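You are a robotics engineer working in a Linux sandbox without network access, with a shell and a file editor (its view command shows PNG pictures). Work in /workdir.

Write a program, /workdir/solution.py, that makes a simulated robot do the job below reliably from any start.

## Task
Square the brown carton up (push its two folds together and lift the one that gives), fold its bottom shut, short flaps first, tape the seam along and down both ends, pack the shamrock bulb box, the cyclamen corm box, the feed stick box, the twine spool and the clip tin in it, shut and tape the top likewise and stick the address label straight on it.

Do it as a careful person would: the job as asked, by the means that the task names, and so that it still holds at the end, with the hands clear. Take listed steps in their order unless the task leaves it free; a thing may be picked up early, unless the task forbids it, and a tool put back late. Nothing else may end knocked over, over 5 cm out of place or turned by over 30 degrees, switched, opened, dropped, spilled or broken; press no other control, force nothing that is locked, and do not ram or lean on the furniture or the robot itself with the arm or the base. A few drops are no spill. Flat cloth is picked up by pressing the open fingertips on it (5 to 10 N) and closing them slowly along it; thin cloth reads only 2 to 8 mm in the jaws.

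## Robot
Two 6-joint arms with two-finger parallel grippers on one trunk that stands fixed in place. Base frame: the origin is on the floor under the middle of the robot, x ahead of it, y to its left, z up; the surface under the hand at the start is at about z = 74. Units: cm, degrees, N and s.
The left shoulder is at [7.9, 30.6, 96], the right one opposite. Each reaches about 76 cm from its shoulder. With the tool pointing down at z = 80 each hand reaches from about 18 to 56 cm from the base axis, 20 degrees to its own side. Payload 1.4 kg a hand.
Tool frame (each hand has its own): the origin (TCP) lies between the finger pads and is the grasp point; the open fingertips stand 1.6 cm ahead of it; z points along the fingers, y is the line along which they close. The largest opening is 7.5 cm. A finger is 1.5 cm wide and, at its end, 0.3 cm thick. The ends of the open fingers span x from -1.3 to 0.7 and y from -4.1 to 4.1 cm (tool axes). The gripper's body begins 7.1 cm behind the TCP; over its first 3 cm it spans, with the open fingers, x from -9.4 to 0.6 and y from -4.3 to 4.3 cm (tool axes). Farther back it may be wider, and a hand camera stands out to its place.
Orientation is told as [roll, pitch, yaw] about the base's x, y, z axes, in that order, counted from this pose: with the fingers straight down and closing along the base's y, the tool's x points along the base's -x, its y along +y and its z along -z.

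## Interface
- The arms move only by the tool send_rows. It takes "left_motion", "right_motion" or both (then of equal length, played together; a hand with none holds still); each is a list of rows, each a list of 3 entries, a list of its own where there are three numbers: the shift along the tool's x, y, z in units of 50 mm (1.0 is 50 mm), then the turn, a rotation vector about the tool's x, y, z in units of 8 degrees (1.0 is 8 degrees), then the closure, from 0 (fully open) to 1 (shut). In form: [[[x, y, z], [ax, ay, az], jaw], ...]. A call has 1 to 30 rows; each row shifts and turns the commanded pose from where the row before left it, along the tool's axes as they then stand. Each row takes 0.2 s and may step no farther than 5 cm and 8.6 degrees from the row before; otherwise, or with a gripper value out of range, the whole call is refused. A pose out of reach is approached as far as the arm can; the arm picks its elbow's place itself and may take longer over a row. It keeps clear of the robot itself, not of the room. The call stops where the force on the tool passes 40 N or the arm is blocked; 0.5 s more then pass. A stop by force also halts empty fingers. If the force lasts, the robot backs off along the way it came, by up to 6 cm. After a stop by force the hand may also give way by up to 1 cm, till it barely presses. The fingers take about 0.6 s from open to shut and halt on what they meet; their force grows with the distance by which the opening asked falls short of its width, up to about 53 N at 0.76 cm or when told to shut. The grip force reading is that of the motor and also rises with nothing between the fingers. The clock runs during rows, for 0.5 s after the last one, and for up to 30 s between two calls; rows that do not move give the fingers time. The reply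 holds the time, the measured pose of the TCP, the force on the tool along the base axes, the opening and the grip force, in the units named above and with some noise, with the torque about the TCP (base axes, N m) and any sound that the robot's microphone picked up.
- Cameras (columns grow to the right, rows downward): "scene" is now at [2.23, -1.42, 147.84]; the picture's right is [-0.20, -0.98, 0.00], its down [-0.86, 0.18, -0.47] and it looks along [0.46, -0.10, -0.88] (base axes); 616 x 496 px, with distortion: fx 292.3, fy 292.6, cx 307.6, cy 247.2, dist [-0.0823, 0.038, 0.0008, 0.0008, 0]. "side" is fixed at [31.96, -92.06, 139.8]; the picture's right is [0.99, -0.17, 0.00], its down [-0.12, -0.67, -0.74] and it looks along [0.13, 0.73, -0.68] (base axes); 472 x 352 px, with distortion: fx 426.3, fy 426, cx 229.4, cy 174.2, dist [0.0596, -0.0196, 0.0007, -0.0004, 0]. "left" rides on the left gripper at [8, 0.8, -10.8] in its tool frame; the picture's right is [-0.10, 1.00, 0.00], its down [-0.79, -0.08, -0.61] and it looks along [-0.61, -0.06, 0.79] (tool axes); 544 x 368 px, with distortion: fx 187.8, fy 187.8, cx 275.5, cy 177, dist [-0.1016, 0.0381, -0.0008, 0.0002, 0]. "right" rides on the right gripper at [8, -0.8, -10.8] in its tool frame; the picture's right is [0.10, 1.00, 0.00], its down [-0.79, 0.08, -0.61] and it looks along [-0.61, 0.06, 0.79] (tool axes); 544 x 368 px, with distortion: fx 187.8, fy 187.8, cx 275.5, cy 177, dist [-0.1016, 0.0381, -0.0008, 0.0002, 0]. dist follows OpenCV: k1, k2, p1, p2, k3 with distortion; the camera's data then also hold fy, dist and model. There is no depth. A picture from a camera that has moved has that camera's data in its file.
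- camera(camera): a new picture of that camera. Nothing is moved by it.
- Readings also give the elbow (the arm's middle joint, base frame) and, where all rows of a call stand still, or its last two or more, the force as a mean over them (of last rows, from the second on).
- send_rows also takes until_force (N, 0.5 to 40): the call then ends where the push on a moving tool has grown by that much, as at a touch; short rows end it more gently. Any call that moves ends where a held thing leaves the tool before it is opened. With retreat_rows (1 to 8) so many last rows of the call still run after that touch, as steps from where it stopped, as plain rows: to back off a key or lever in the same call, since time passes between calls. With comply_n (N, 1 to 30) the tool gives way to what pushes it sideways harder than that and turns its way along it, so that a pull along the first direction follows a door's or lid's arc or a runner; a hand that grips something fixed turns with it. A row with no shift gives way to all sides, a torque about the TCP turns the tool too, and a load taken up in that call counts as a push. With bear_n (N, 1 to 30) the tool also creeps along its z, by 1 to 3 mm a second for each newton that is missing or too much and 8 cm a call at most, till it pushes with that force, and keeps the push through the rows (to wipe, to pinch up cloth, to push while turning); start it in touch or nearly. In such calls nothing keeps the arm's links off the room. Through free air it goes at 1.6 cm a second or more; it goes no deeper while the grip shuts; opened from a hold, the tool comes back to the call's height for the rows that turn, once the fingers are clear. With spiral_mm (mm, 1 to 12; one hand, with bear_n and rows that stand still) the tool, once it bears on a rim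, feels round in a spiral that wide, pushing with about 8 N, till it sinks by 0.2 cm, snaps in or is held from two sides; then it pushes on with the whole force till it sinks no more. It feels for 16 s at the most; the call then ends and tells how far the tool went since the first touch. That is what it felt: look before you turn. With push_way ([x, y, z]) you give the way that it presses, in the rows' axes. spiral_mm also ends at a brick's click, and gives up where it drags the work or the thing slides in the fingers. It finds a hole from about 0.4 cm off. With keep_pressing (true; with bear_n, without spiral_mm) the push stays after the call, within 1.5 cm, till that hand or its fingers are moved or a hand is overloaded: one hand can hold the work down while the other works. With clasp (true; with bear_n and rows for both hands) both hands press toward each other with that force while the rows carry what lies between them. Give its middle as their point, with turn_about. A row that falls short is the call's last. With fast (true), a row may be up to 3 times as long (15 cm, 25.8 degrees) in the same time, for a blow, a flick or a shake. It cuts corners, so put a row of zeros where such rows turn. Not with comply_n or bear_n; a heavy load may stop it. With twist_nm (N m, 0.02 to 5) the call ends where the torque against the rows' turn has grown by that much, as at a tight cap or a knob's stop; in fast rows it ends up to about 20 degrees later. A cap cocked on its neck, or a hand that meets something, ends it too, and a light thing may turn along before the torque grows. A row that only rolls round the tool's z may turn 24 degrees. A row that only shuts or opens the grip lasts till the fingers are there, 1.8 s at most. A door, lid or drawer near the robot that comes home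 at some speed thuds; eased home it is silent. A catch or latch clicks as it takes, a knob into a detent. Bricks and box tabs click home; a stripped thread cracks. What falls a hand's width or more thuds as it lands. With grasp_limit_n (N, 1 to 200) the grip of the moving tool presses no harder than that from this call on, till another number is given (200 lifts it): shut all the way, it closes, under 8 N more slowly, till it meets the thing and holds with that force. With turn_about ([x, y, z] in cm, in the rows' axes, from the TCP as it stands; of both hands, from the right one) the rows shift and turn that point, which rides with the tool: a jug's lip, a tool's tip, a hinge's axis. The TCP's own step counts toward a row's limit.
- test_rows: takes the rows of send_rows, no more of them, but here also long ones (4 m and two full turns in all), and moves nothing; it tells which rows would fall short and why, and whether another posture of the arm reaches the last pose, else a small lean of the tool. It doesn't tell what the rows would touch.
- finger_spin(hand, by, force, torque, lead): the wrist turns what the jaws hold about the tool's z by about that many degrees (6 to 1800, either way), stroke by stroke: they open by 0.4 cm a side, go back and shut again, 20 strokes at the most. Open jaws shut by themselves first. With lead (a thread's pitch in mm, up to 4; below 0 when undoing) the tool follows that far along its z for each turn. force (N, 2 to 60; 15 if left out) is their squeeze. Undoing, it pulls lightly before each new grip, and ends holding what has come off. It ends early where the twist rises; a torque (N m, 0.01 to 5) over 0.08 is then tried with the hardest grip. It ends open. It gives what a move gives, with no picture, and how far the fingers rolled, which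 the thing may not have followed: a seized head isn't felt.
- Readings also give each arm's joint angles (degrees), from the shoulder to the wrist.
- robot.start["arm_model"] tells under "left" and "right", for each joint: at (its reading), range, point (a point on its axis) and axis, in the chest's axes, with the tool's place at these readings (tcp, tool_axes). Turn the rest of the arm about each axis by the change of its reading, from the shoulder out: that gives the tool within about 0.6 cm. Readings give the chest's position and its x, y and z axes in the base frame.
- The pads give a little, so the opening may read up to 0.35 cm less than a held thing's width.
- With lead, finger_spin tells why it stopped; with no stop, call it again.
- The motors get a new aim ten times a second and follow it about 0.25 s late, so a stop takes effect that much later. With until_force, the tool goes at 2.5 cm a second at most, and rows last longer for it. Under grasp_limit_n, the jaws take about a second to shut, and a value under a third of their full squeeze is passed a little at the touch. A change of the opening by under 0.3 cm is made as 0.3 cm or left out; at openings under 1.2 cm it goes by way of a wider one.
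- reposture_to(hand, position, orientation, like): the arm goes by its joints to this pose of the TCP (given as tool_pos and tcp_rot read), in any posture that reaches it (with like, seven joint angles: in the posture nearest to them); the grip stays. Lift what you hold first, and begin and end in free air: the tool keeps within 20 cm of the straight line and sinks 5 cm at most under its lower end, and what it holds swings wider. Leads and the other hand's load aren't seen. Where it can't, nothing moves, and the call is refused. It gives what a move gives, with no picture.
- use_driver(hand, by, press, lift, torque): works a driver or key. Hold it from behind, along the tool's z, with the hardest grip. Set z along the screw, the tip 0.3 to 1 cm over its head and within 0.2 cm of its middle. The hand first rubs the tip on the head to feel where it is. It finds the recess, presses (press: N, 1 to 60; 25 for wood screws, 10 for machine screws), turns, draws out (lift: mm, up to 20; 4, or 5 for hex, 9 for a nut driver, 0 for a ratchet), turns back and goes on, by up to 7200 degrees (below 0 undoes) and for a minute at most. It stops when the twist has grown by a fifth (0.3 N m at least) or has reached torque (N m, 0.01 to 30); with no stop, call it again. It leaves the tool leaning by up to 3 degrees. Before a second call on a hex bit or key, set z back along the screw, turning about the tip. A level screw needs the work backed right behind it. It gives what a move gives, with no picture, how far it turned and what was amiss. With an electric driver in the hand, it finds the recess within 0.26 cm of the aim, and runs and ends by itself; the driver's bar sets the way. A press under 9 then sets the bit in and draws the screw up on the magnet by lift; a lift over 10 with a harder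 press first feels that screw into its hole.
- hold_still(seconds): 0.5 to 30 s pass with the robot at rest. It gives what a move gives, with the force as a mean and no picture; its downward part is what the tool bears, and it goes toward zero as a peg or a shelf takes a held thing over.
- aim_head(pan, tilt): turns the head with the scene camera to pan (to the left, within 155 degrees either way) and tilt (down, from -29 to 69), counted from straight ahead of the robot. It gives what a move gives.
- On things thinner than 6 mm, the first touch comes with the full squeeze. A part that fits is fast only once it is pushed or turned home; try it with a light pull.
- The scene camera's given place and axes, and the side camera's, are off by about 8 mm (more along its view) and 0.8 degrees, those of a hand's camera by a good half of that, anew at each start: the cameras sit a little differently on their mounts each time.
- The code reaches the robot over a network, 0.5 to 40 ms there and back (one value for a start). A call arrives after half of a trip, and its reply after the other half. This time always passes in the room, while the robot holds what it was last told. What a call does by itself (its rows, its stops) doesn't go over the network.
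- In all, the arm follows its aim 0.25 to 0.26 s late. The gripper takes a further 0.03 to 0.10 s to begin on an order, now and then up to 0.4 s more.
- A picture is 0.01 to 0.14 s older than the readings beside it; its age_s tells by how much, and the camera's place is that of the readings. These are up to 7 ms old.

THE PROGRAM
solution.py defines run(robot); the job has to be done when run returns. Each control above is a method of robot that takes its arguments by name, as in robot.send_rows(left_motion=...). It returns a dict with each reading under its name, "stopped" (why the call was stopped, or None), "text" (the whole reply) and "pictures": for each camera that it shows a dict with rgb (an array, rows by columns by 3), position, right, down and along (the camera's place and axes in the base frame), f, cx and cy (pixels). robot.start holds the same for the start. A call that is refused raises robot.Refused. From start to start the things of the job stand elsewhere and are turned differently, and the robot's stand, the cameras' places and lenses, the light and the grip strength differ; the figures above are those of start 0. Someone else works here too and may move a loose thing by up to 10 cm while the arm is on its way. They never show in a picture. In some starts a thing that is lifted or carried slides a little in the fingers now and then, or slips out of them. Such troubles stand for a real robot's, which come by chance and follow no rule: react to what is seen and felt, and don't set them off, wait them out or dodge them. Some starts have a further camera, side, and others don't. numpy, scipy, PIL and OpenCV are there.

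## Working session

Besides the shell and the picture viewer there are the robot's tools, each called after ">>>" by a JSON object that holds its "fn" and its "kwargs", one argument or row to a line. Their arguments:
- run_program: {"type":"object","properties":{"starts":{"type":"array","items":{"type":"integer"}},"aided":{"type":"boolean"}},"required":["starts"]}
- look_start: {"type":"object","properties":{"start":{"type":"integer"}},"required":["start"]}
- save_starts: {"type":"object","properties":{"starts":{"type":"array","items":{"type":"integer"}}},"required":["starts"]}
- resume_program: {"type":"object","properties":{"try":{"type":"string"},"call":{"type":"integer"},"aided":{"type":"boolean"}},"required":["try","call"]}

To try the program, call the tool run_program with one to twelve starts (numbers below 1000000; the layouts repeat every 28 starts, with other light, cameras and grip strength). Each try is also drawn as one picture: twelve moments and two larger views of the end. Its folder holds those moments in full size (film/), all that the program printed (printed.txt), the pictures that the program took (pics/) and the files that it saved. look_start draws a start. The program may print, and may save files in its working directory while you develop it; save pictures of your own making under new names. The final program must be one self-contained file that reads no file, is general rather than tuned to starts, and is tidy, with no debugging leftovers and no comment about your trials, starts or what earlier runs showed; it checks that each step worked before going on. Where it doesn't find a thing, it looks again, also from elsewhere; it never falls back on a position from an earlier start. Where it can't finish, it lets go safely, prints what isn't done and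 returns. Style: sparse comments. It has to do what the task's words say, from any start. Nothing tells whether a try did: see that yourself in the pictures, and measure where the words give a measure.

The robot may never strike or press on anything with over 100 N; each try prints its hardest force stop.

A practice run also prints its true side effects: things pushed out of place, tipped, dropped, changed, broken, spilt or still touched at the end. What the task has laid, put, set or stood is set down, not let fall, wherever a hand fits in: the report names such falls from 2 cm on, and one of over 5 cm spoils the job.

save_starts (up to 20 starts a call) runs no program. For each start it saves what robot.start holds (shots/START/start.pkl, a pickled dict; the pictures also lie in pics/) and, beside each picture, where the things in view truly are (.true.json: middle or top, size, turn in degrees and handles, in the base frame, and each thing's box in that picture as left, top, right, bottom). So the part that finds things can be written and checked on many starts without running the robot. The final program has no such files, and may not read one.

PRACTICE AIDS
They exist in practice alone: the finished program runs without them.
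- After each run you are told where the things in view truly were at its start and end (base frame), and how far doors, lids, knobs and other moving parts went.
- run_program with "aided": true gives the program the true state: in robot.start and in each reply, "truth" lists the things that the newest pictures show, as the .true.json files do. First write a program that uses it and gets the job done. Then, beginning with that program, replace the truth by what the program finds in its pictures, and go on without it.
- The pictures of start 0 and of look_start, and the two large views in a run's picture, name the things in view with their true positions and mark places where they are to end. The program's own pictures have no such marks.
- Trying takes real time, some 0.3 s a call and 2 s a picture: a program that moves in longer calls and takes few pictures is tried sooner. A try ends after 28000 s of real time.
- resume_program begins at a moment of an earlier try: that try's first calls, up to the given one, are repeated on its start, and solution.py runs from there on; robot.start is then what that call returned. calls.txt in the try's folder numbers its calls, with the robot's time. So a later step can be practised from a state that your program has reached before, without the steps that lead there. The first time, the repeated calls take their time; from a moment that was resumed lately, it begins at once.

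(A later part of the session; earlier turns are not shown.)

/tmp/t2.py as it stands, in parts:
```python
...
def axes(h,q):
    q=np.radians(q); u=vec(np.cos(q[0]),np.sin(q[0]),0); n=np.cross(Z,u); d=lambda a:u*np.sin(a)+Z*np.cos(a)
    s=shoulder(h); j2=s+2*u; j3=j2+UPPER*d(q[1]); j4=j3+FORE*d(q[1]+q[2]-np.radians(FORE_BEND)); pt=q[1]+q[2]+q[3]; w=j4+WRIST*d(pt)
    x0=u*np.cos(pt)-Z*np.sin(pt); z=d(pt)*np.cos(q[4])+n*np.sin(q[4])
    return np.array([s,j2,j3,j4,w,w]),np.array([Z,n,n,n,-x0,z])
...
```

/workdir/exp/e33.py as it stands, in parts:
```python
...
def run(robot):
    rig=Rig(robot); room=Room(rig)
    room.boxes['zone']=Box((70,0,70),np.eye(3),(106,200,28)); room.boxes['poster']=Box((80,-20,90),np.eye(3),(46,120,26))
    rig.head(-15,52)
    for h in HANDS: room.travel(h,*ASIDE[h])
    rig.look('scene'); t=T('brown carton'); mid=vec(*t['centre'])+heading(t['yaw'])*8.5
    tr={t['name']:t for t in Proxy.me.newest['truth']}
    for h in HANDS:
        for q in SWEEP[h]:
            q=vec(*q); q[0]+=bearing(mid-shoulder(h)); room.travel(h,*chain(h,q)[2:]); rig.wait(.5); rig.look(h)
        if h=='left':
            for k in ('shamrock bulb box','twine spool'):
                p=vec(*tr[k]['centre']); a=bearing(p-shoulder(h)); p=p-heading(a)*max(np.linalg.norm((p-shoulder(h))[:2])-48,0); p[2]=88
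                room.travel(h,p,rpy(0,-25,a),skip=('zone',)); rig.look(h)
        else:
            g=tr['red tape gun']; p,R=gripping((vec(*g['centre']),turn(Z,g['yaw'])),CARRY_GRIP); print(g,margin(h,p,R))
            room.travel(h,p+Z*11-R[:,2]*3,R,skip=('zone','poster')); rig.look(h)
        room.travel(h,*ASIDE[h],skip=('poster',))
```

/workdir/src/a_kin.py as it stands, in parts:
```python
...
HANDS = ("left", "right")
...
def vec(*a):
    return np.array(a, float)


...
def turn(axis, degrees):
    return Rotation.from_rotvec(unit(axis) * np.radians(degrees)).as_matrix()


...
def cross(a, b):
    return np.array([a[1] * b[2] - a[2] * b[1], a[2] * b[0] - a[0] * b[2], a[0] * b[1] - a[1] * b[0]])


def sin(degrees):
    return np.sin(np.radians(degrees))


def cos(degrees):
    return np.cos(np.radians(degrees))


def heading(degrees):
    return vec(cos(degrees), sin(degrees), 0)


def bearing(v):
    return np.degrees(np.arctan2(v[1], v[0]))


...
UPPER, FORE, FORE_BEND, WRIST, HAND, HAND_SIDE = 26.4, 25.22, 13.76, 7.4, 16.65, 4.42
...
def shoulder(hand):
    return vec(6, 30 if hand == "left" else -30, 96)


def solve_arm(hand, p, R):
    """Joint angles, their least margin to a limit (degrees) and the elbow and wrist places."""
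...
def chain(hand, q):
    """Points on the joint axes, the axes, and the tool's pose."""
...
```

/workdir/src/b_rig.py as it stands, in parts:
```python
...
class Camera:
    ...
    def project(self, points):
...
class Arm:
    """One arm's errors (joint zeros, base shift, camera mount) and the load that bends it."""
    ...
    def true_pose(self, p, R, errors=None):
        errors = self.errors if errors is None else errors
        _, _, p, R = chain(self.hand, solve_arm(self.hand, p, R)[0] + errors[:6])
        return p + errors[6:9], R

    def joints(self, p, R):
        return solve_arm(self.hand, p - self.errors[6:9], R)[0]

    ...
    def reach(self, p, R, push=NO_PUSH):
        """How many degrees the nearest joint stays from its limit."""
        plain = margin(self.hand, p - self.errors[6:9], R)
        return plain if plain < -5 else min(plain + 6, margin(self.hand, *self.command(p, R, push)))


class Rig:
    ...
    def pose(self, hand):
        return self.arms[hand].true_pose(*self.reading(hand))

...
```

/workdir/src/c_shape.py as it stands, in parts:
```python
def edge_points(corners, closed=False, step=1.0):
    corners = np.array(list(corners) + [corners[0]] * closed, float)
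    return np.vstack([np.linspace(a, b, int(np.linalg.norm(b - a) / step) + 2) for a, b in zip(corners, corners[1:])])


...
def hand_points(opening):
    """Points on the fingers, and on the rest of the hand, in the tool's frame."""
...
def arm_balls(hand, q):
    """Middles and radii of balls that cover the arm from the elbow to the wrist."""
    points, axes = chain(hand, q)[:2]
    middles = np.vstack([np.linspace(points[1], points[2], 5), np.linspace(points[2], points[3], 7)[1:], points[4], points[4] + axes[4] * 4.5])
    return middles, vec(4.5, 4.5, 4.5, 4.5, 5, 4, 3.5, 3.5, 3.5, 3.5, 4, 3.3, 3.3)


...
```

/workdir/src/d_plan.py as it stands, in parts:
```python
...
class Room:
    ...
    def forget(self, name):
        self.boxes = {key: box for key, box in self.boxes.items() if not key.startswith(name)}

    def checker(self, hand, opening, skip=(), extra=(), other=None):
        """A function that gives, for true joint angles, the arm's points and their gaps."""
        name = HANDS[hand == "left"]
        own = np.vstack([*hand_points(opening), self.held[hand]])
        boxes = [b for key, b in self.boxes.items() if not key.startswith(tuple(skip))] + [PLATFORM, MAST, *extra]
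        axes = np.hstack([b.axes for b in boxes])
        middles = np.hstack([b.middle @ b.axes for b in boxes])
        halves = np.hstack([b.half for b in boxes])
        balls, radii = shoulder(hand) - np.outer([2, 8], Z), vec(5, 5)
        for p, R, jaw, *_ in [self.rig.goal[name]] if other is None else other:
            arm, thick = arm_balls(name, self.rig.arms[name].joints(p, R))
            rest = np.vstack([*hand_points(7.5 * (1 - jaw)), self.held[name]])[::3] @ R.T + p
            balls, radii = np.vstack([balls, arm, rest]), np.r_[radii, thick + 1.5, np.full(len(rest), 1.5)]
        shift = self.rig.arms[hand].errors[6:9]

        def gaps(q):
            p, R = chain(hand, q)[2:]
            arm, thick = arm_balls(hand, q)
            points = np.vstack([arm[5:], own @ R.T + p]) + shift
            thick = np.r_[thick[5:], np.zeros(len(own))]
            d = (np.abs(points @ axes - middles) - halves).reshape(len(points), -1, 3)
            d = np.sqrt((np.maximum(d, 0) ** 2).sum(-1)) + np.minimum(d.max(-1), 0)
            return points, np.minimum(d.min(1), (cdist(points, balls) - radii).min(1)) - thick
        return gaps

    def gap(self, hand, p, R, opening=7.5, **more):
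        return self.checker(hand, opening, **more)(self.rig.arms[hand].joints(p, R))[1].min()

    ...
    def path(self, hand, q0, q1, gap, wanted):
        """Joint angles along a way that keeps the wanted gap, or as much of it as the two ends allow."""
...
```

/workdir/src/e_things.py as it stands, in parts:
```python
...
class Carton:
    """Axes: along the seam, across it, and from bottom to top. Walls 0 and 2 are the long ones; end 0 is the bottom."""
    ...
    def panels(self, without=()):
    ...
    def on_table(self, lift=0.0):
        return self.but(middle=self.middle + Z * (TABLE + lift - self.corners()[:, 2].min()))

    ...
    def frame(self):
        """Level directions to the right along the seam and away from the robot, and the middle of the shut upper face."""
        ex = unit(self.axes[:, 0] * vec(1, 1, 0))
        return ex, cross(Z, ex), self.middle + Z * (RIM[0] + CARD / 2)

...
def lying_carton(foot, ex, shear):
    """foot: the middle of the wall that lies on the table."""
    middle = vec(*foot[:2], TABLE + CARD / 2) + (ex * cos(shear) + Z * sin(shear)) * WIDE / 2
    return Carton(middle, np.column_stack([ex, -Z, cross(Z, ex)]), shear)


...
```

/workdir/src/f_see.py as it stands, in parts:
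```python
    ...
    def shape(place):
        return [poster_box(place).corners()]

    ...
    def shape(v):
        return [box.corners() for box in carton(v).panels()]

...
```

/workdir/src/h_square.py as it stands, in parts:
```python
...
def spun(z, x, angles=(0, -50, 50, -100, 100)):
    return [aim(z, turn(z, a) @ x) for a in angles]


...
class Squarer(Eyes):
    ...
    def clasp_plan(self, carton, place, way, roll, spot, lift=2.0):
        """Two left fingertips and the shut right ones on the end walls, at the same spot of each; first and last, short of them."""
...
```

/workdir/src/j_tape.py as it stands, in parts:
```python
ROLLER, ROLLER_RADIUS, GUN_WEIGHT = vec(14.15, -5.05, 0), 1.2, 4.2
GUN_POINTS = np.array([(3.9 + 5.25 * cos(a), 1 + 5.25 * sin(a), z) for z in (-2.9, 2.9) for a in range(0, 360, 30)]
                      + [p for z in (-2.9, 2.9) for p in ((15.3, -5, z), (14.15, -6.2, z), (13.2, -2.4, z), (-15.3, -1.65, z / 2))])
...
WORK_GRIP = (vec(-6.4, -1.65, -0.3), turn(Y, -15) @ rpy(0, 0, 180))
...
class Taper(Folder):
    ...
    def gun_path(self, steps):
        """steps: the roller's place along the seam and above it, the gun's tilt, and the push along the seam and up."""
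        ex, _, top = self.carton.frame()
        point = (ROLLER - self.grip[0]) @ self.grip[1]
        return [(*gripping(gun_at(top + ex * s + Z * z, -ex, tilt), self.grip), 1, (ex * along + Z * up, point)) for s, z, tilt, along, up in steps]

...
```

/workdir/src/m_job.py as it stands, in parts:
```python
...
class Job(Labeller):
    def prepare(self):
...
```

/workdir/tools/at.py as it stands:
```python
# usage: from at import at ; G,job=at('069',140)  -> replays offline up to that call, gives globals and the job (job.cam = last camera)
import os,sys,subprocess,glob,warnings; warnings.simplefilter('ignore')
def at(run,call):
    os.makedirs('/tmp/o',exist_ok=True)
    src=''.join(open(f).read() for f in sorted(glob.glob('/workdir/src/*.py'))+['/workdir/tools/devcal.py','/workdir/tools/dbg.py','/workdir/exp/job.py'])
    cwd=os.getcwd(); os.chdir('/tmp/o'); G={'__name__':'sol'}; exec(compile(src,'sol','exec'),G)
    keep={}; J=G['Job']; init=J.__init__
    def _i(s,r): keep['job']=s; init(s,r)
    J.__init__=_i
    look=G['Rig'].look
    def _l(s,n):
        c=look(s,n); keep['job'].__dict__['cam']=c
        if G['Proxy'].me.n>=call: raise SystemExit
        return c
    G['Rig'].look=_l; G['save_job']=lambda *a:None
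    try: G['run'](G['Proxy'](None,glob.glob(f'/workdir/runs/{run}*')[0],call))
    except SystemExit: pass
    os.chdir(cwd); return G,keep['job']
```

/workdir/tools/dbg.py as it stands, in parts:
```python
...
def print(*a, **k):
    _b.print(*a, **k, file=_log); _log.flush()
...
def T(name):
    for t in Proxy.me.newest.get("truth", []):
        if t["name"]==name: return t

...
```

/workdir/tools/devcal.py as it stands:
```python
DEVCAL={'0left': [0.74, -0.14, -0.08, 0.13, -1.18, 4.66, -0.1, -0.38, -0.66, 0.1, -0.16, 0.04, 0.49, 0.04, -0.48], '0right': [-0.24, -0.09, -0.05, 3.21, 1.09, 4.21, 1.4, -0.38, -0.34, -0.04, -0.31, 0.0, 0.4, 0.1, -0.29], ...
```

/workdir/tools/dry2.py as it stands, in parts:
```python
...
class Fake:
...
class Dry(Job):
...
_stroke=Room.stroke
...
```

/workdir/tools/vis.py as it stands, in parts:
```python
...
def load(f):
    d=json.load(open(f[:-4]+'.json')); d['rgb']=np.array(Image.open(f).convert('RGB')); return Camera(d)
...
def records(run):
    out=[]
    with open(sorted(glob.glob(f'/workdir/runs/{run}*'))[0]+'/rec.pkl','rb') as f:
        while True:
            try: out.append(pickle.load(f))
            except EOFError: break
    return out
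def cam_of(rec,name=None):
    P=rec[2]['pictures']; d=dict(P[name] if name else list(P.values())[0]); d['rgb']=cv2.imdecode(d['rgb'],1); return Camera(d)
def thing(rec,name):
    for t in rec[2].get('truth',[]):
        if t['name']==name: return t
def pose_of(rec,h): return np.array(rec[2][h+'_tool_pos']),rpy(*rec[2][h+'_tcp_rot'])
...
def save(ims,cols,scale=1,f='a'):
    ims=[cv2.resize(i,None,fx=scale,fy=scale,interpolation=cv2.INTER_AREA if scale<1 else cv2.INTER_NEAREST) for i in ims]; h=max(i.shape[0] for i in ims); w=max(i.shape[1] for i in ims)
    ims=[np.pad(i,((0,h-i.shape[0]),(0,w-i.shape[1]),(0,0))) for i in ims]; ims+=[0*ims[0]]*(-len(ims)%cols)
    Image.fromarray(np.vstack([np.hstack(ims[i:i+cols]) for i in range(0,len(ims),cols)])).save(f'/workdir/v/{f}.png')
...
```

```bash
cd /workdir && cat > /tmp/p2.py <<'X'
import sys; sys.argv=['x','[]']
exec(open('/workdir/tools/dry2.py').read())
N=20
fake=Fake(pickle.load(open(f'/workdir/shots/{N}/start.pkl','rb'))); J=Dry(fake); FL={}; NOTE=[]; STEP=0
J.prepare(); J.room.forget('item'); fr=J.table[0]; print(J.gun)
for x,y,way in ((43,-32,-88),(43,-32,-105),(43,-32,-120),(50,-32,-105)):
    c=lying_carton(vec(x,y,0),heading(way),90)
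    st,po,cost=Job.clasp_plan(J,c,(x,y),way,-90,(-2.5,-1.5)); print(x,y,way,cost)
    for h in HANDS:
      for i in (1,8):
        p,R=po[h][i]; print('  ',h,p.round(),R[:,2],R[:,0],solve_arm(h,p,R)[0].round(),J.room.gap(h,p,R,0,other=()).round(1),round(np.degrees(np.arccos(abs(R[:,2]@st[i].axes[:,0])))))
X
python3 /tmp/p2.py
```

```text
[ 47. -73.  29.]
43 -32 -88 10.541896089454411
   left [ 41. -18.  86.] [ 0.03 -0.97 -0.26] [-0.01  0.26 -0.97] [-44.  49.  96. -34. -42.  14.] 4.7 15
   left [ 45. -18.  91.] [-0.23 -0.97 -0.  ] [-0.97  0.23 -0.  ] [-35.  76.  54. -40. -68. -90.] 5.2 15
   right [ 41. -46.  86.] [ 0.44  0.81 -0.4 ] [ 0.81 -0.16  0.56] [-49.  52.  92.  75.  59.  98.] 5.8 38
   right [ 45. -46.  92.] [ 0.51  0.79 -0.34] [ 0.69 -0.14  0.71] [-45.  48.  87.  76.  67.  98.] 10.3 40
43 -32 -105 0.5573254008988181
   left [ 45. -18.  86.] [-0.22 -0.83 -0.52] [ 0.13  0.5  -0.86] [-41.  68.  39.  37. -50.  47.] 1.9 31
   left [ 49. -19.  91.] [-0.16 -0.99  0.  ] [-0.99  0.16 -0.  ] [-34.  86.  34. -30. -65. -90.] 5.2 6
   right [ 37. -45.  86.] [ 0.57  0.74 -0.35] [-0.79  0.61  0.02] [-50.  50.  89.  70.  66. -30.] 6.4 30
   right [ 41. -46.  92.] [ 0.62  0.73 -0.3 ] [-0.75  0.66  0.03] [-47.  47.  81.  73.  71. -20.] 12.2 30
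43 -32 -120 112.94460028491326
   left [ 48. -19.  85.] [-0.13 -0.99  0.01] [ 0.99 -0.13  0.  ] [-39.  72.  81. -63. -59.  89.] 0.4 22
   left [ 52. -21.  91.] [-0.35 -0.93 -0.02] [ 0.04  0.   -1.  ] [-35.  89.  14.  -9. -76.   6.] -0.6 9
   right [ 35. -43.  86.] [ 0.61  0.73 -0.31] [-0.72  0.67  0.15] [-53.  47. 100.  66.  68. -26.] 4.5 21
   right [ 38. -45.  92.] [ 0.66  0.7  -0.28] [-0.69  0.71  0.14] [-51.  42.  93.  69.  72. -17.] 10.6 21
50 -32 -105 43.691362736433355
   left [ 52. -18.  86.] [-0.14 -0.93 -0.34] [ 0.11  0.33 -0.94] [-36.  78.  29.  22. -57.  37.] -1.3 21
   left [ 55. -19.  91.] [ 0.16 -0.99 -0.  ] [-0.99 -0.16 -0.  ] [-32.  87.  31. -27. -49. -90.] 5.2 24
   right [ 44. -45.  86.] [ 0.57  0.77 -0.3 ] [-0.77  0.62  0.14] [-43.  60.  73.  68.  72. -13.] 6.9 27
   right [ 48. -46.  92.] [ 0.58  0.76 -0.3 ] [-0.75  0.64  0.17] [-41.  59.  60.  72.  72.  -1.] 10.2 28
```

```bash
cd /workdir && cat > /tmp/a.py <<'X'
import sys; sys.path.insert(0,'/workdir/tools')
from at import at
G,job=at('081',161); globals().update({k:v for k,v in G.items() if k not in('print','__name__')})
import pickle
R=[]; f=open('/workdir/runs/081_start4/rec.pkl','rb')
for i in range(180): R.append(pickle.load(f))
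g=WORK_GRIP; job.grip=g
handle=(edge_points([(-15.3,-1.65,0),(-2,-1.65,0)])-g[0])@g[1]; gun=(GUN_POINTS-g[0])@g[1]
job.rig.last=R[175][2]; pl,Rl=job.rig.pose('left'); ql=job.rig.arms['left'].joints(pl,Rl); balls,rad=arm_balls('left',ql)
print('left',pl,Rl[:,2],ql.round(),chain('left',ql)[0][2:5].round())
def rep(tag,p,Rr):
    q=job.rig.arms['right'].joints(p,Rr); b,r=arm_balls('right',q); F,B=hand_points(2.2)
    s=tag
    for n,P,rr in (('handle',handle@Rr.T+p,1.2),('gun',gun@Rr.T+p,0),('fing',F@Rr.T+p,0),('body',B@Rr.T+p,0),('arm',b,r[:,None])):
        d=cdist(P,balls)-rad-rr; i,j=np.unravel_index(d.argmin(),d.shape); s+=f" {n} {d.min():.1f}@{j}"+(f"{((P[i]-p)@Rr).round()}" if d.min()<3 else '')
    print(s,p.round(),q.round())
for i in (173,174,175,176,177):
    job.rig.last=R[i][2]; rep(str(i),*job.rig.pose('right'))
for st in [(-10.5, 1.3, -35, 0, -6), (-13.5, 1.6, -50, 0, 0),(-14.8, 0.5, -54, 0, 0), (-14.8, -1.8, -55, 0, 0), (-13.5, -6.2, -55, 6, -1)]: rep(str(st[:3]),*job.gun_path([st])[0][:2])
X
python3 /tmp/a.py
```

```text
left [45.14 -4.42 93.88] [-0.17 -0.77 -0.62] [-28.  53.  47.  61. -49.  11.] [[ 26.  19. 112.]
 [ 49.   7. 113.]
 [ 51.   6. 106.]]
173 handle 14.4@10 gun 13.6@11 fing 13.1@10 body 18.5@8 arm 26.1@8 [ 40. -10. 115.] [ 33. -19. 113.  10.   0. -17.]
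174 handle 8.7@6 gun 8.9@6 fing 8.3@7 body 9.1@4 arm 17.2@4 [ 32.   1. 112.] [ 67. -12. 118.  -1. -39. -32.]
175 handle 5.8@4 gun 6.3@5 fing 4.8@4 body 4.9@4 arm 13.2@4 [ 30.   3. 111.] [ 78.  -0. 121. -28. -63. -44.]
176 handle 5.2@4 gun 5.7@4 fing 6.1@4 body 6.5@4 arm 12.0@4 [ 30.   2. 103.] [ 78.   6. 130. -29. -61. -59.]
177 handle 10.4@7 gun 10.6@7 fing 10.6@8 body 11.0@5 arm 18.5@4 [ 35.  -3. 112.] [ 61. -16. 127. -14. -40. -37.]
(-10.5, 1.3, -35) handle 9.7@7 gun 10.4@7 fing 9.1@8 body 11.2@4 arm 18.9@4 [ 33.  -1. 113.] [ 62. -15. 117.   2. -33. -28.]
(-13.5, 1.6, -50) handle 3.9@4 gun 4.1@4 fing 4.9@4 body 5.5@4 arm 14.0@4 [ 29.   5. 110.] [ 77.  -3. 117.  -9. -50. -39.]
(-14.8, 0.5, -54) handle 1.7@4[-9.  0. -3.] gun 1.6@4[-9.  0. -1.] fing 4.4@4 body 4.8@3 arm 12.9@4 [ 27.   7. 108.] [ 81.   2. 118. -15. -54. -43.]
(-14.8, -1.8, -55) handle 1.4@4[-9.  0. -3.] gun 1.3@4[-9.  0. -1.] fing 3.8@3 body 4.2@3 arm 12.3@4 [ 27.   7. 106.] [ 81.   5. 121. -21. -55. -44.]
(-13.5, -6.2, -55) handle 3.5@4 gun 3.7@4 fing 5.2@3 body 5.6@3 arm 12.2@3 [ 28.   6. 101.] [ 79.   8. 130. -33. -53. -44.]
```

```bash
cd /workdir && grep -n "def arms_in_view" -A14 src/f_see.py; cat > /tmp/a.py <<'X'
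exec(open('/workdir/tools/vis.py').read())
R=records('083'); out=[]
for i,name in ((159,'scene'),(191,'scene'),(197,'side')):
    cam=cam_of(R[i]); im=cam.rgb.copy(); j=i
    while R[j][0]=='camera': j-=1
    for h in HANDS:
        q=solve_arm(h,*pose_of(R[j],h))[0]; b,r=arm_balls(h,q)
        for m,rr in zip(b,r):
            d=(m-cam.pos)@cam.R[:,2]
            if d>5: cv2.circle(im,tuple(cam.project(m).astype(int).tolist()),int(rr/d*cam.K[0,0]),(255,0,0),1)
    out.append(cv2.resize(im,(int(im.shape[1]*400/im.shape[0]),400)))
Image.fromarray(np.hstack(out)).save('/workdir/v/a.png')
X
python3 /tmp/a.py
```

```text
213:def arms_in_view(rig, cam):
214-    solids = []
215-    for hand in set(HANDS) - {cam.name}:
216-        p, R = rig.pose(hand)
217-        fingers, body = hand_points(round(rig.opening(hand), 1))
218-        solids += [part @ R.T + p for part in (*np.split(fingers, 2), body)]
219-        balls = [prism(middle, radius, 1.5 * radius, 8) for middle, radius in zip(*arm_balls(hand, rig.arms[hand].joints(p, R)))]
220-        solids += [np.vstack(pair) for pair in zip(balls, balls[1:])]
221-    return covered(cam, [solid for solid in solids if solid[:, 2].max() < cam.pos[2] - 3], 1)
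222-
223-
224-def locate(cam, shape, guess, reach, turns, colours, others=(), ignore=None, least=0.6, cell=0.4):
225-    """Looks for a thing of these colours on the table. Gives its place, or None."""
226-    free = ~own_hand(cam) if ignore is None else ~own_hand(cam) & ~ignore
227-    score = np.float32((cam.mask(*colours) - 0.3 * cam.mask("table")) * free)
```

View /workdir/v/a.png

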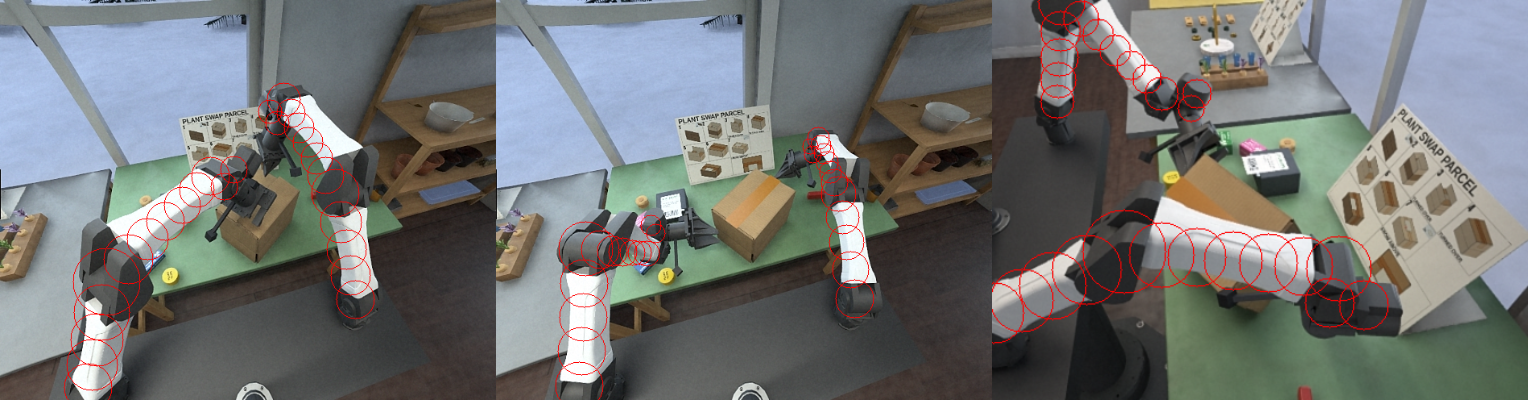

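```bash
cd /workdir && python3 - <<'X'
def sub(f,a,b,n=1):
    s=open(f).read(); assert s.count(a)>=1,(f,a); open(f,'w').write(s.replace(a,b) if n==0 else s.replace(a,b,n))
sub('src/c_shape.py','''    middles = np.vstack([np.linspace(points[1], points[2], 5), np.linspace(points[2], points[3], 7)[1:], points[4], points[4] + axes[4] * 4.5])
    return middles, vec(4.5, 4.5, 4.5, 4.5, 5, 4, 3.5, 3.5, 3.5, 3.5, 4, 3.3, 3.3)''','''    along = (points[3] - points[2]) / FORE
    crook = points[2] + along * 4.5 + cross(along, axes[2]) * 4.8
    middles = np.vstack([np.linspace(points[1], points[2], 5), np.linspace(crook, points[3], 6), points[4], points[4] + axes[4] * 4.5])
    return middles, vec(4.5, 4.5, 4.5, 4.5, 5.5, 5.3, 4.2, 3.7, 3.5, 3.5, 4, 3.3, 3.3)''')
X
python3 /tmp/a.py; cat > /tmp/b.py <<'X'
import sys; sys.path.insert(0,'/workdir/tools')
import numpy as np,pickle
exec(open('/workdir/tools/vis.py').read())
R=records('081'); st=pickle.load(open('/workdir/runs/081_start4/state141.pkl','rb'))
arms={h:Arm(h) for h in HANDS}
for h in HANDS: arms[h].errors=st['rig']['arms'][h]['errors']
g=WORK_GRIP
handle=(edge_points([(-15.3,-1.65,0),(-2,-1.65,0)])-g[0])@g[1]
pl,Rl=arms['left'].true_pose(*pose_of(R[175],'left')); ql=arms['left'].joints(pl,Rl); balls,rad=arm_balls('left',ql); balls=balls+arms['left'].errors[6:9]
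for i in (173,174,175,176,177):
    p,Rr=arms['right'].true_pose(*pose_of(R[i],'right')); F,B=hand_points(2.2); s=str(i)
    for n,P,rr in (('handle',handle@Rr.T+p,1.2),('fing',F@Rr.T+p,0),('body',B@Rr.T+p,0)):
        d=cdist(P,balls)-rad-rr; a,j=np.unravel_index(d.argmin(),d.shape); s+=f" {n} {d.min():.1f}@{j}{((P[a]-p)@Rr).round()}"
    t=thing(R[i],'red tape gun'); print(s,'gun model',(p-Rr@g[1].T@g[0]).round(1),'true',t['centre'],t['size'])
X
python3 /tmp/b.py
```

```text
173 handle 14.3@10[-0. -0. -0.] fing 13.1@10[-1.  1.  2.] body 17.8@8[-7.  4. -6.] gun model [ 42.1 -12.7 109.7] true [42.4, -12.4, 109.0] [30.7, 12.5, 5.8]
174 handle 5.8@5[-9.  0. -3.] fing 6.9@5[-9.  4. -5.] body 7.4@5[-9.  5. -6.] gun model [ 34.9  -3.8 108.6] true [35.4, -3.8, 108.0] [30.7, 12.5, 5.8]
175 handle 3.4@5[-9.  0. -3.] fing 4.3@4[-9.  4. -5.] body 4.4@4[-9.  4. -6.] gun model [ 32.2  -2.3 107.9] true [32.8, -2.5, 107.5] [30.7, 12.5, 5.8]
176 handle 4.5@4[-9. -0. -3.] fing 5.5@4[-9. -4. -5.] body 5.9@4[-9. -3. -6.] gun model [ 32.6  -3.7 103. ] true [33.1, -3.7, 102.9] [30.7, 12.5, 5.8]
177 handle 9.1@6[-9. -0. -3.] fing 8.8@5[-9.  4. -5.] body 8.9@5[-9.  5. -6.] gun model [ 37.7  -8.1 108.2] true [38.1, -8.2, 107.9] [30.7, 12.5, 5.8]
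```

View /workdir/v/a.png

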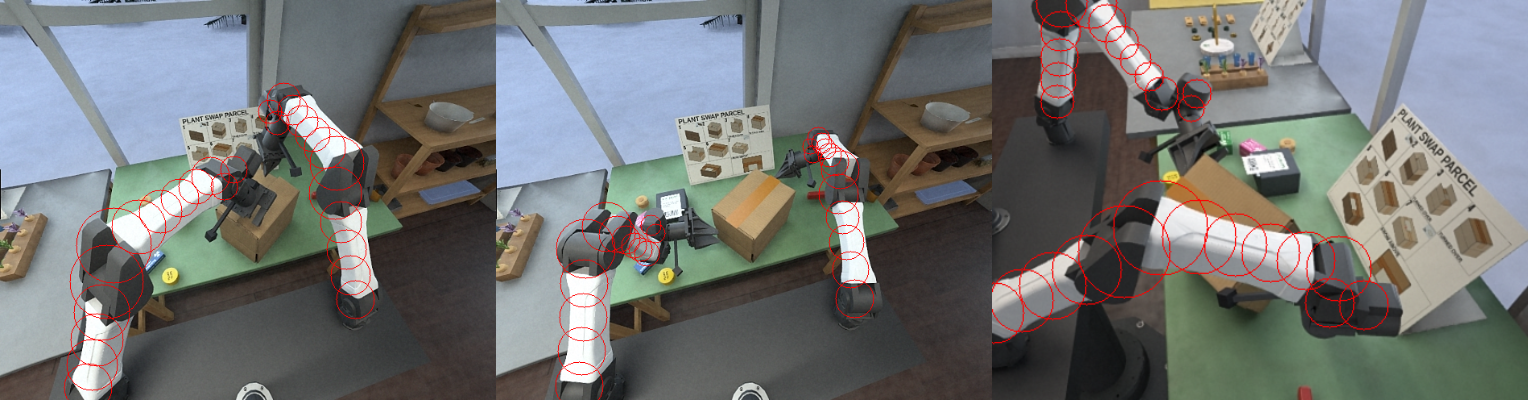

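```bash
cd /workdir && cat >> /tmp/b.py <<'X'
top=vec(45.2,-16,92.87); ex=heading(-53.4); A=np.array([ex,cross(Z,ex),Z])
for i in range(166,179):
    p,Rr=arms['right'].true_pose(*pose_of(R[i],'right')); G=Rr@g[1].T; m=p-G@g[0]; t=thing(R[i],'red tape gun')
    print(i,'roller',(A@(m+G@ROLLER-top)).round(1),'x',A@G[:,0],'z',A@G[:,2],'tilt',round(np.degrees(np.arcsin(G[:,0]@-ex))),'true-model',(A@(t['centre']-m)).round(1),t['tilt'],solve_arm('right',*pose_of(R[i],'right'))[0].round())
F,B=hand_points(0); print('left cam',A@(pl+Rl@vec(9,0,-12)-top),'wrist',A@(balls[-2]-top),'elbow',A@(balls[4]-top),A@(balls[5]-top),A@Rl)
X
python3 /tmp/b.py | tail -17
```

```text
177 handle 9.1@6[-9. -0. -3.] fing 8.8@5[-9.  4. -5.] body 8.9@5[-9.  5. -6.] gun model [ 37.7  -8.1 108.2] true [38.1, -8.2, 107.9] [30.7, 12.5, 5.8]
166 roller [14.5 -0.2 -4.9] x [-0.2  -0.   -0.98] z [ 0.02 -1.    0.  ] tilt 12 true-model [-0.5  0.4 -0.8] 89 [-17.  23.  83.  12.  55. -12.]
167 roller [13.7  0.1 -1. ] x [-0.22  0.01 -0.98] z [ 0.02 -1.   -0.01] tilt 13 true-model [-0.1  0.3 -0.7] 90 [-17.  23.  76.  18.  55. -10.]
168 roller [10.7  0.5  2.6] x [-0.09  0.02 -1.  ] z [ 0.03 -1.   -0.03] tilt 5 true-model [-0.5  0.4 -0.8] 91 [-12.  11.  82.  19.  49. -12.]
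169 roller [ 2.  -0.3  1.7] x [-0.01  0.   -1.  ] z [ 0.03 -1.   -0.  ] tilt 1 true-model [-0.4  0.3 -0.6] 90 [  2.  -6. 101.  14.  35. -11.]
170 roller [ 1.8 -0.3  1.7] x [-0.02  0.   -1.  ] z [ 0.03 -1.   -0.  ] tilt 1 true-model [-0.4  0.4 -0.7] 90 [  1.  -6. 101.  14.  35. -11.]
171 roller [ 1.8 -0.3  1.7] x [-0.02  0.   -1.  ] z [ 0.03 -1.   -0.  ] tilt 1 true-model [-0.3  0.4 -0.7] 90 [  2.  -6. 101.  14.  35. -11.]
172 roller [ 1.7 -0.3  1.7] x [-0.02  0.   -1.  ] z [ 0.03 -1.   -0.  ] tilt 1 true-model [-0.4  0.3 -0.6] 90 [  2.  -6. 101.  14.  35. -11.]
173 roller [-5.3 -0.3  1.8] x [ 0.29  0.01 -0.96] z [ 0.01 -1.   -0.01] tilt -17 true-model [-0.1  0.4 -0.7] 90 [ 33. -19. 113.  11.  -0. -18.]
174 roller [-10.5  -0.9   1.7] x [ 0.65  0.01 -0.76] z [ 0.02 -1.    0.  ] tilt -41 true-model [ 0.3  0.4 -0.6] 89 [ 68. -12. 118.  -0. -39. -33.]
175 roller [-11.4  -1.6   2. ] x [ 0.74 -0.04 -0.67] z [-0.19 -0.97 -0.16] tilt -48 true-model [ 0.5  0.3 -0.4] 99 [ 78.  -0. 121. -27. -63. -46.]
176 roller [-5.6 -4.7  1. ] x [ 0.95 -0.13 -0.3 ] z [-0.11 -0.99  0.06] tilt -71 true-model [ 0.4  0.4 -0.1] 86 [ 78.   6. 130. -28. -61. -61.]
177 roller [-5.1 -0.5  1.4] x [ 0.67  0.01 -0.74] z [-0.09 -0.99 -0.1 ] tilt -42 true-model [ 0.3  0.3 -0.3] 95 [ 62. -15. 127. -13. -40. -38.]
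178 roller [-18.9  -0.6   4.4] x [ 0.46  0.02 -0.89] z [ 0.02 -1.   -0.01] tilt -27 true-model [ 0.   0.4 -0.8] 90 [ 71.  -8. 102.  14. -39. -19.]
left cam [-23.18  11.48   4.45] wrist [-14.15  17.9   13.32] elbow [-39.02   6.03  18.95] [-35.2    7.86  23.99] [[-0.85  0.09  0.52]
 [-0.27  0.76 -0.59]
 [-0.45 -0.64 -0.62]]
```

```bash
cd /workdir && python3 - <<'X'
def sub(f,a,b,n=1):
    s=open(f).read(); assert s.count(a)>=1,(f,a); open(f,'w').write(s.replace(a,b) if n==0 else s.replace(a,b,n))
sub('src/d_plan.py','rest = np.vstack([*hand_points(7.5 * (1 - jaw)), self.held[name]])[::3] @ R.T + p','rest = np.vstack([np.vstack(hand_points(7.5 * (1 - jaw)))[::3], self.held[name]]) @ R.T + p')
X
cat > /tmp/p.py <<'X'
import sys; XS=eval(sys.argv[1]); sys.argv=['x','[]']
exec(open('/workdir/tools/dry2.py').read())
N=4
fake=Fake(pickle.load(open(f'/workdir/shots/{N}/start.pkl','rb'))); J=Dry(fake); FL={}; NOTE=[]; STEP=0
J.prepare(); J.room.boxes={'table':J.room.boxes['table']}; g=J.grip=WORK_GRIP
J.room.held["right"] = (GUN_POINTS - g[0]) @ g[1]; J.rig.arms["right"].loads["gun"] = (-Z * GUN_WEIGHT, (vec(1, -0.5, 0) - g[0]) @ g[1])
over = [(-6, 1.3, -15, 0, -6), (-10.5, 1.3, -35, 0, -6), (-12.2, 1.3, -45, 0, -4), (-13.5, 1.6, -50, 0, 0),(-14.8, 0.5, -54, 0, 0), (-14.8, -1.8, -55, 0, 0), (-13.5, -1.8, -55, 6, 0), (-13.5, -6.2, -55, 6, -1),(-14, -6.2, -28, 4, 0),(-19,4,-28,0,0)]
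first=[(17, -5, 12, 0, 0),(13.5, -5, 12, -6, 0),(10, 1.3, 6, 0, -6)]
for x in XS:
  for y in (-17,-24,-32):
    s=f"{x},{y}: "
    for d in (-4,0,3,6):
        way=bearing(vec(x,y,0)-shoulder('left'))+d; s+=f" | w{way:.0f}"
        for up in (-1,1):
            ex=heading(way); fl=np.zeros((2,4)); fl[0]=90; fl[1]=90*(up>0)
            J.carton=c=Carton(vec(x,y,80),np.column_stack([ex,cross(Z,ex)*up,Z*up]),90,fl).on_table(); ex,ey,top=c.frame()
            m=[min(J.rig.arms['right'].reach(p,R,f) for p,R,_,f in J.gun_path(k)) for k in (first,over)]
            gp=J.gun_path(over[1:2]+over[3:5]+over[7:8])
            choices = [R for a in (-30, -50) for R in spun(turn(Z, a) @ ex * sin(52) - Z * cos(52), -Z, (-55, 0, 55))]
            p,R=_stroke(J.room,"left", [top - ex * 8.5 + ey * 6.5], choices, [c.panels()], stiff=(0.6, 0.6, 0.3), wanted=3, other=gp)[0]
            pts,gaps=J.room.checker('left',0,other=gp)(J.rig.arms['left'].joints(p,R))
            s+=f" [{m[0]:.0f},{m[1]:.0f} g{gaps[:8].min():.1f}]"
    print(s,flush=True)
X
export OMP_NUM_THREADS=1 OPENBLAS_NUM_THREADS=1; (python3 /tmp/p.py "[41,43.5]" > /tmp/d0.txt & python3 /tmp/p.py "[46]" > /tmp/d1.txt; wait); cat /tmp/d0.txt /tmp/d1.txt
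```

```text
41,-17:  | w-57 [25,18 g3.0] [25,18 g3.8] | w-53 [22,20 g3.1] [22,20 g5.9] | w-50 [20,21 g3.8] [20,21 g7.3] | w-47 [18,22 g5.4] [18,22 g8.4]
41,-24:  | w-61 [19,18 g2.9] [19,18 g3.0] | w-57 [16,19 g3.0] [16,19 g3.4] | w-54 [15,20 g3.5] [15,17 g5.4] | w-51 [13,21 g5.4] [13,15 g7.2]
41,-32:  | w-65 [13,20 g2.9] [13,15 g3.0] | w-61 [12,21 g3.0] [12,11 g3.1] | w-58 [10,19 g4.2] [10,7 g5.3] | w-55 [9,16 g5.5] [9,3 g6.3]
43.5,-17:  | w-55 [25,23 g2.8] [25,23 g3.0] | w-51 [22,25 g3.1] [22,25 g5.2] | w-48 [20,27 g3.7] [20,25 g6.8] | w-45 [18,28 g5.4] [18,22 g8.3]
43.5,-24:  | w-59 [19,23 g2.6] [19,23 g2.8] | w-55 [17,25 g3.0] [17,20 g3.0] | w-52 [15,27 g3.5] [15,17 g5.0] | w-49 [14,23 g5.2] [14,14 g6.8]
43.5,-32:  | w-63 [14,25 g3.0] [14,16 g2.9] | w-59 [12,20 g3.0] [12,10 g3.3] | w-56 [7,17 g5.0] [11,6 g4.8] | w-53 [-17,14 g6.0] [10,1 g6.9]
46,-17:  | w-54 [24,28 g3.0] [24,28 g3.0] | w-50 [22,31 g3.0] [22,28 g4.6] | w-47 [20,33 g3.7] [20,25 g6.3] | w-44 [18,30 g5.4] [18,22 g7.9]
46,-24:  | w-57 [20,29 g2.7] [20,24 g3.0] | w-53 [17,30 g3.0] [17,21 g3.1] | w-50 [15,26 g3.6] [15,17 g4.5] | w-47 [4,22 g5.1] [14,12 g6.5]
46,-32:  | w-61 [15,25 g3.6] [15,15 g2.8] | w-57 [-11,20 g3.6] [13,9 g4.0] | w-54 [-22,17 g4.6] [11,5 g5.0] | w-51 [-34,14 g6.8] [2,1 g6.4]
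```

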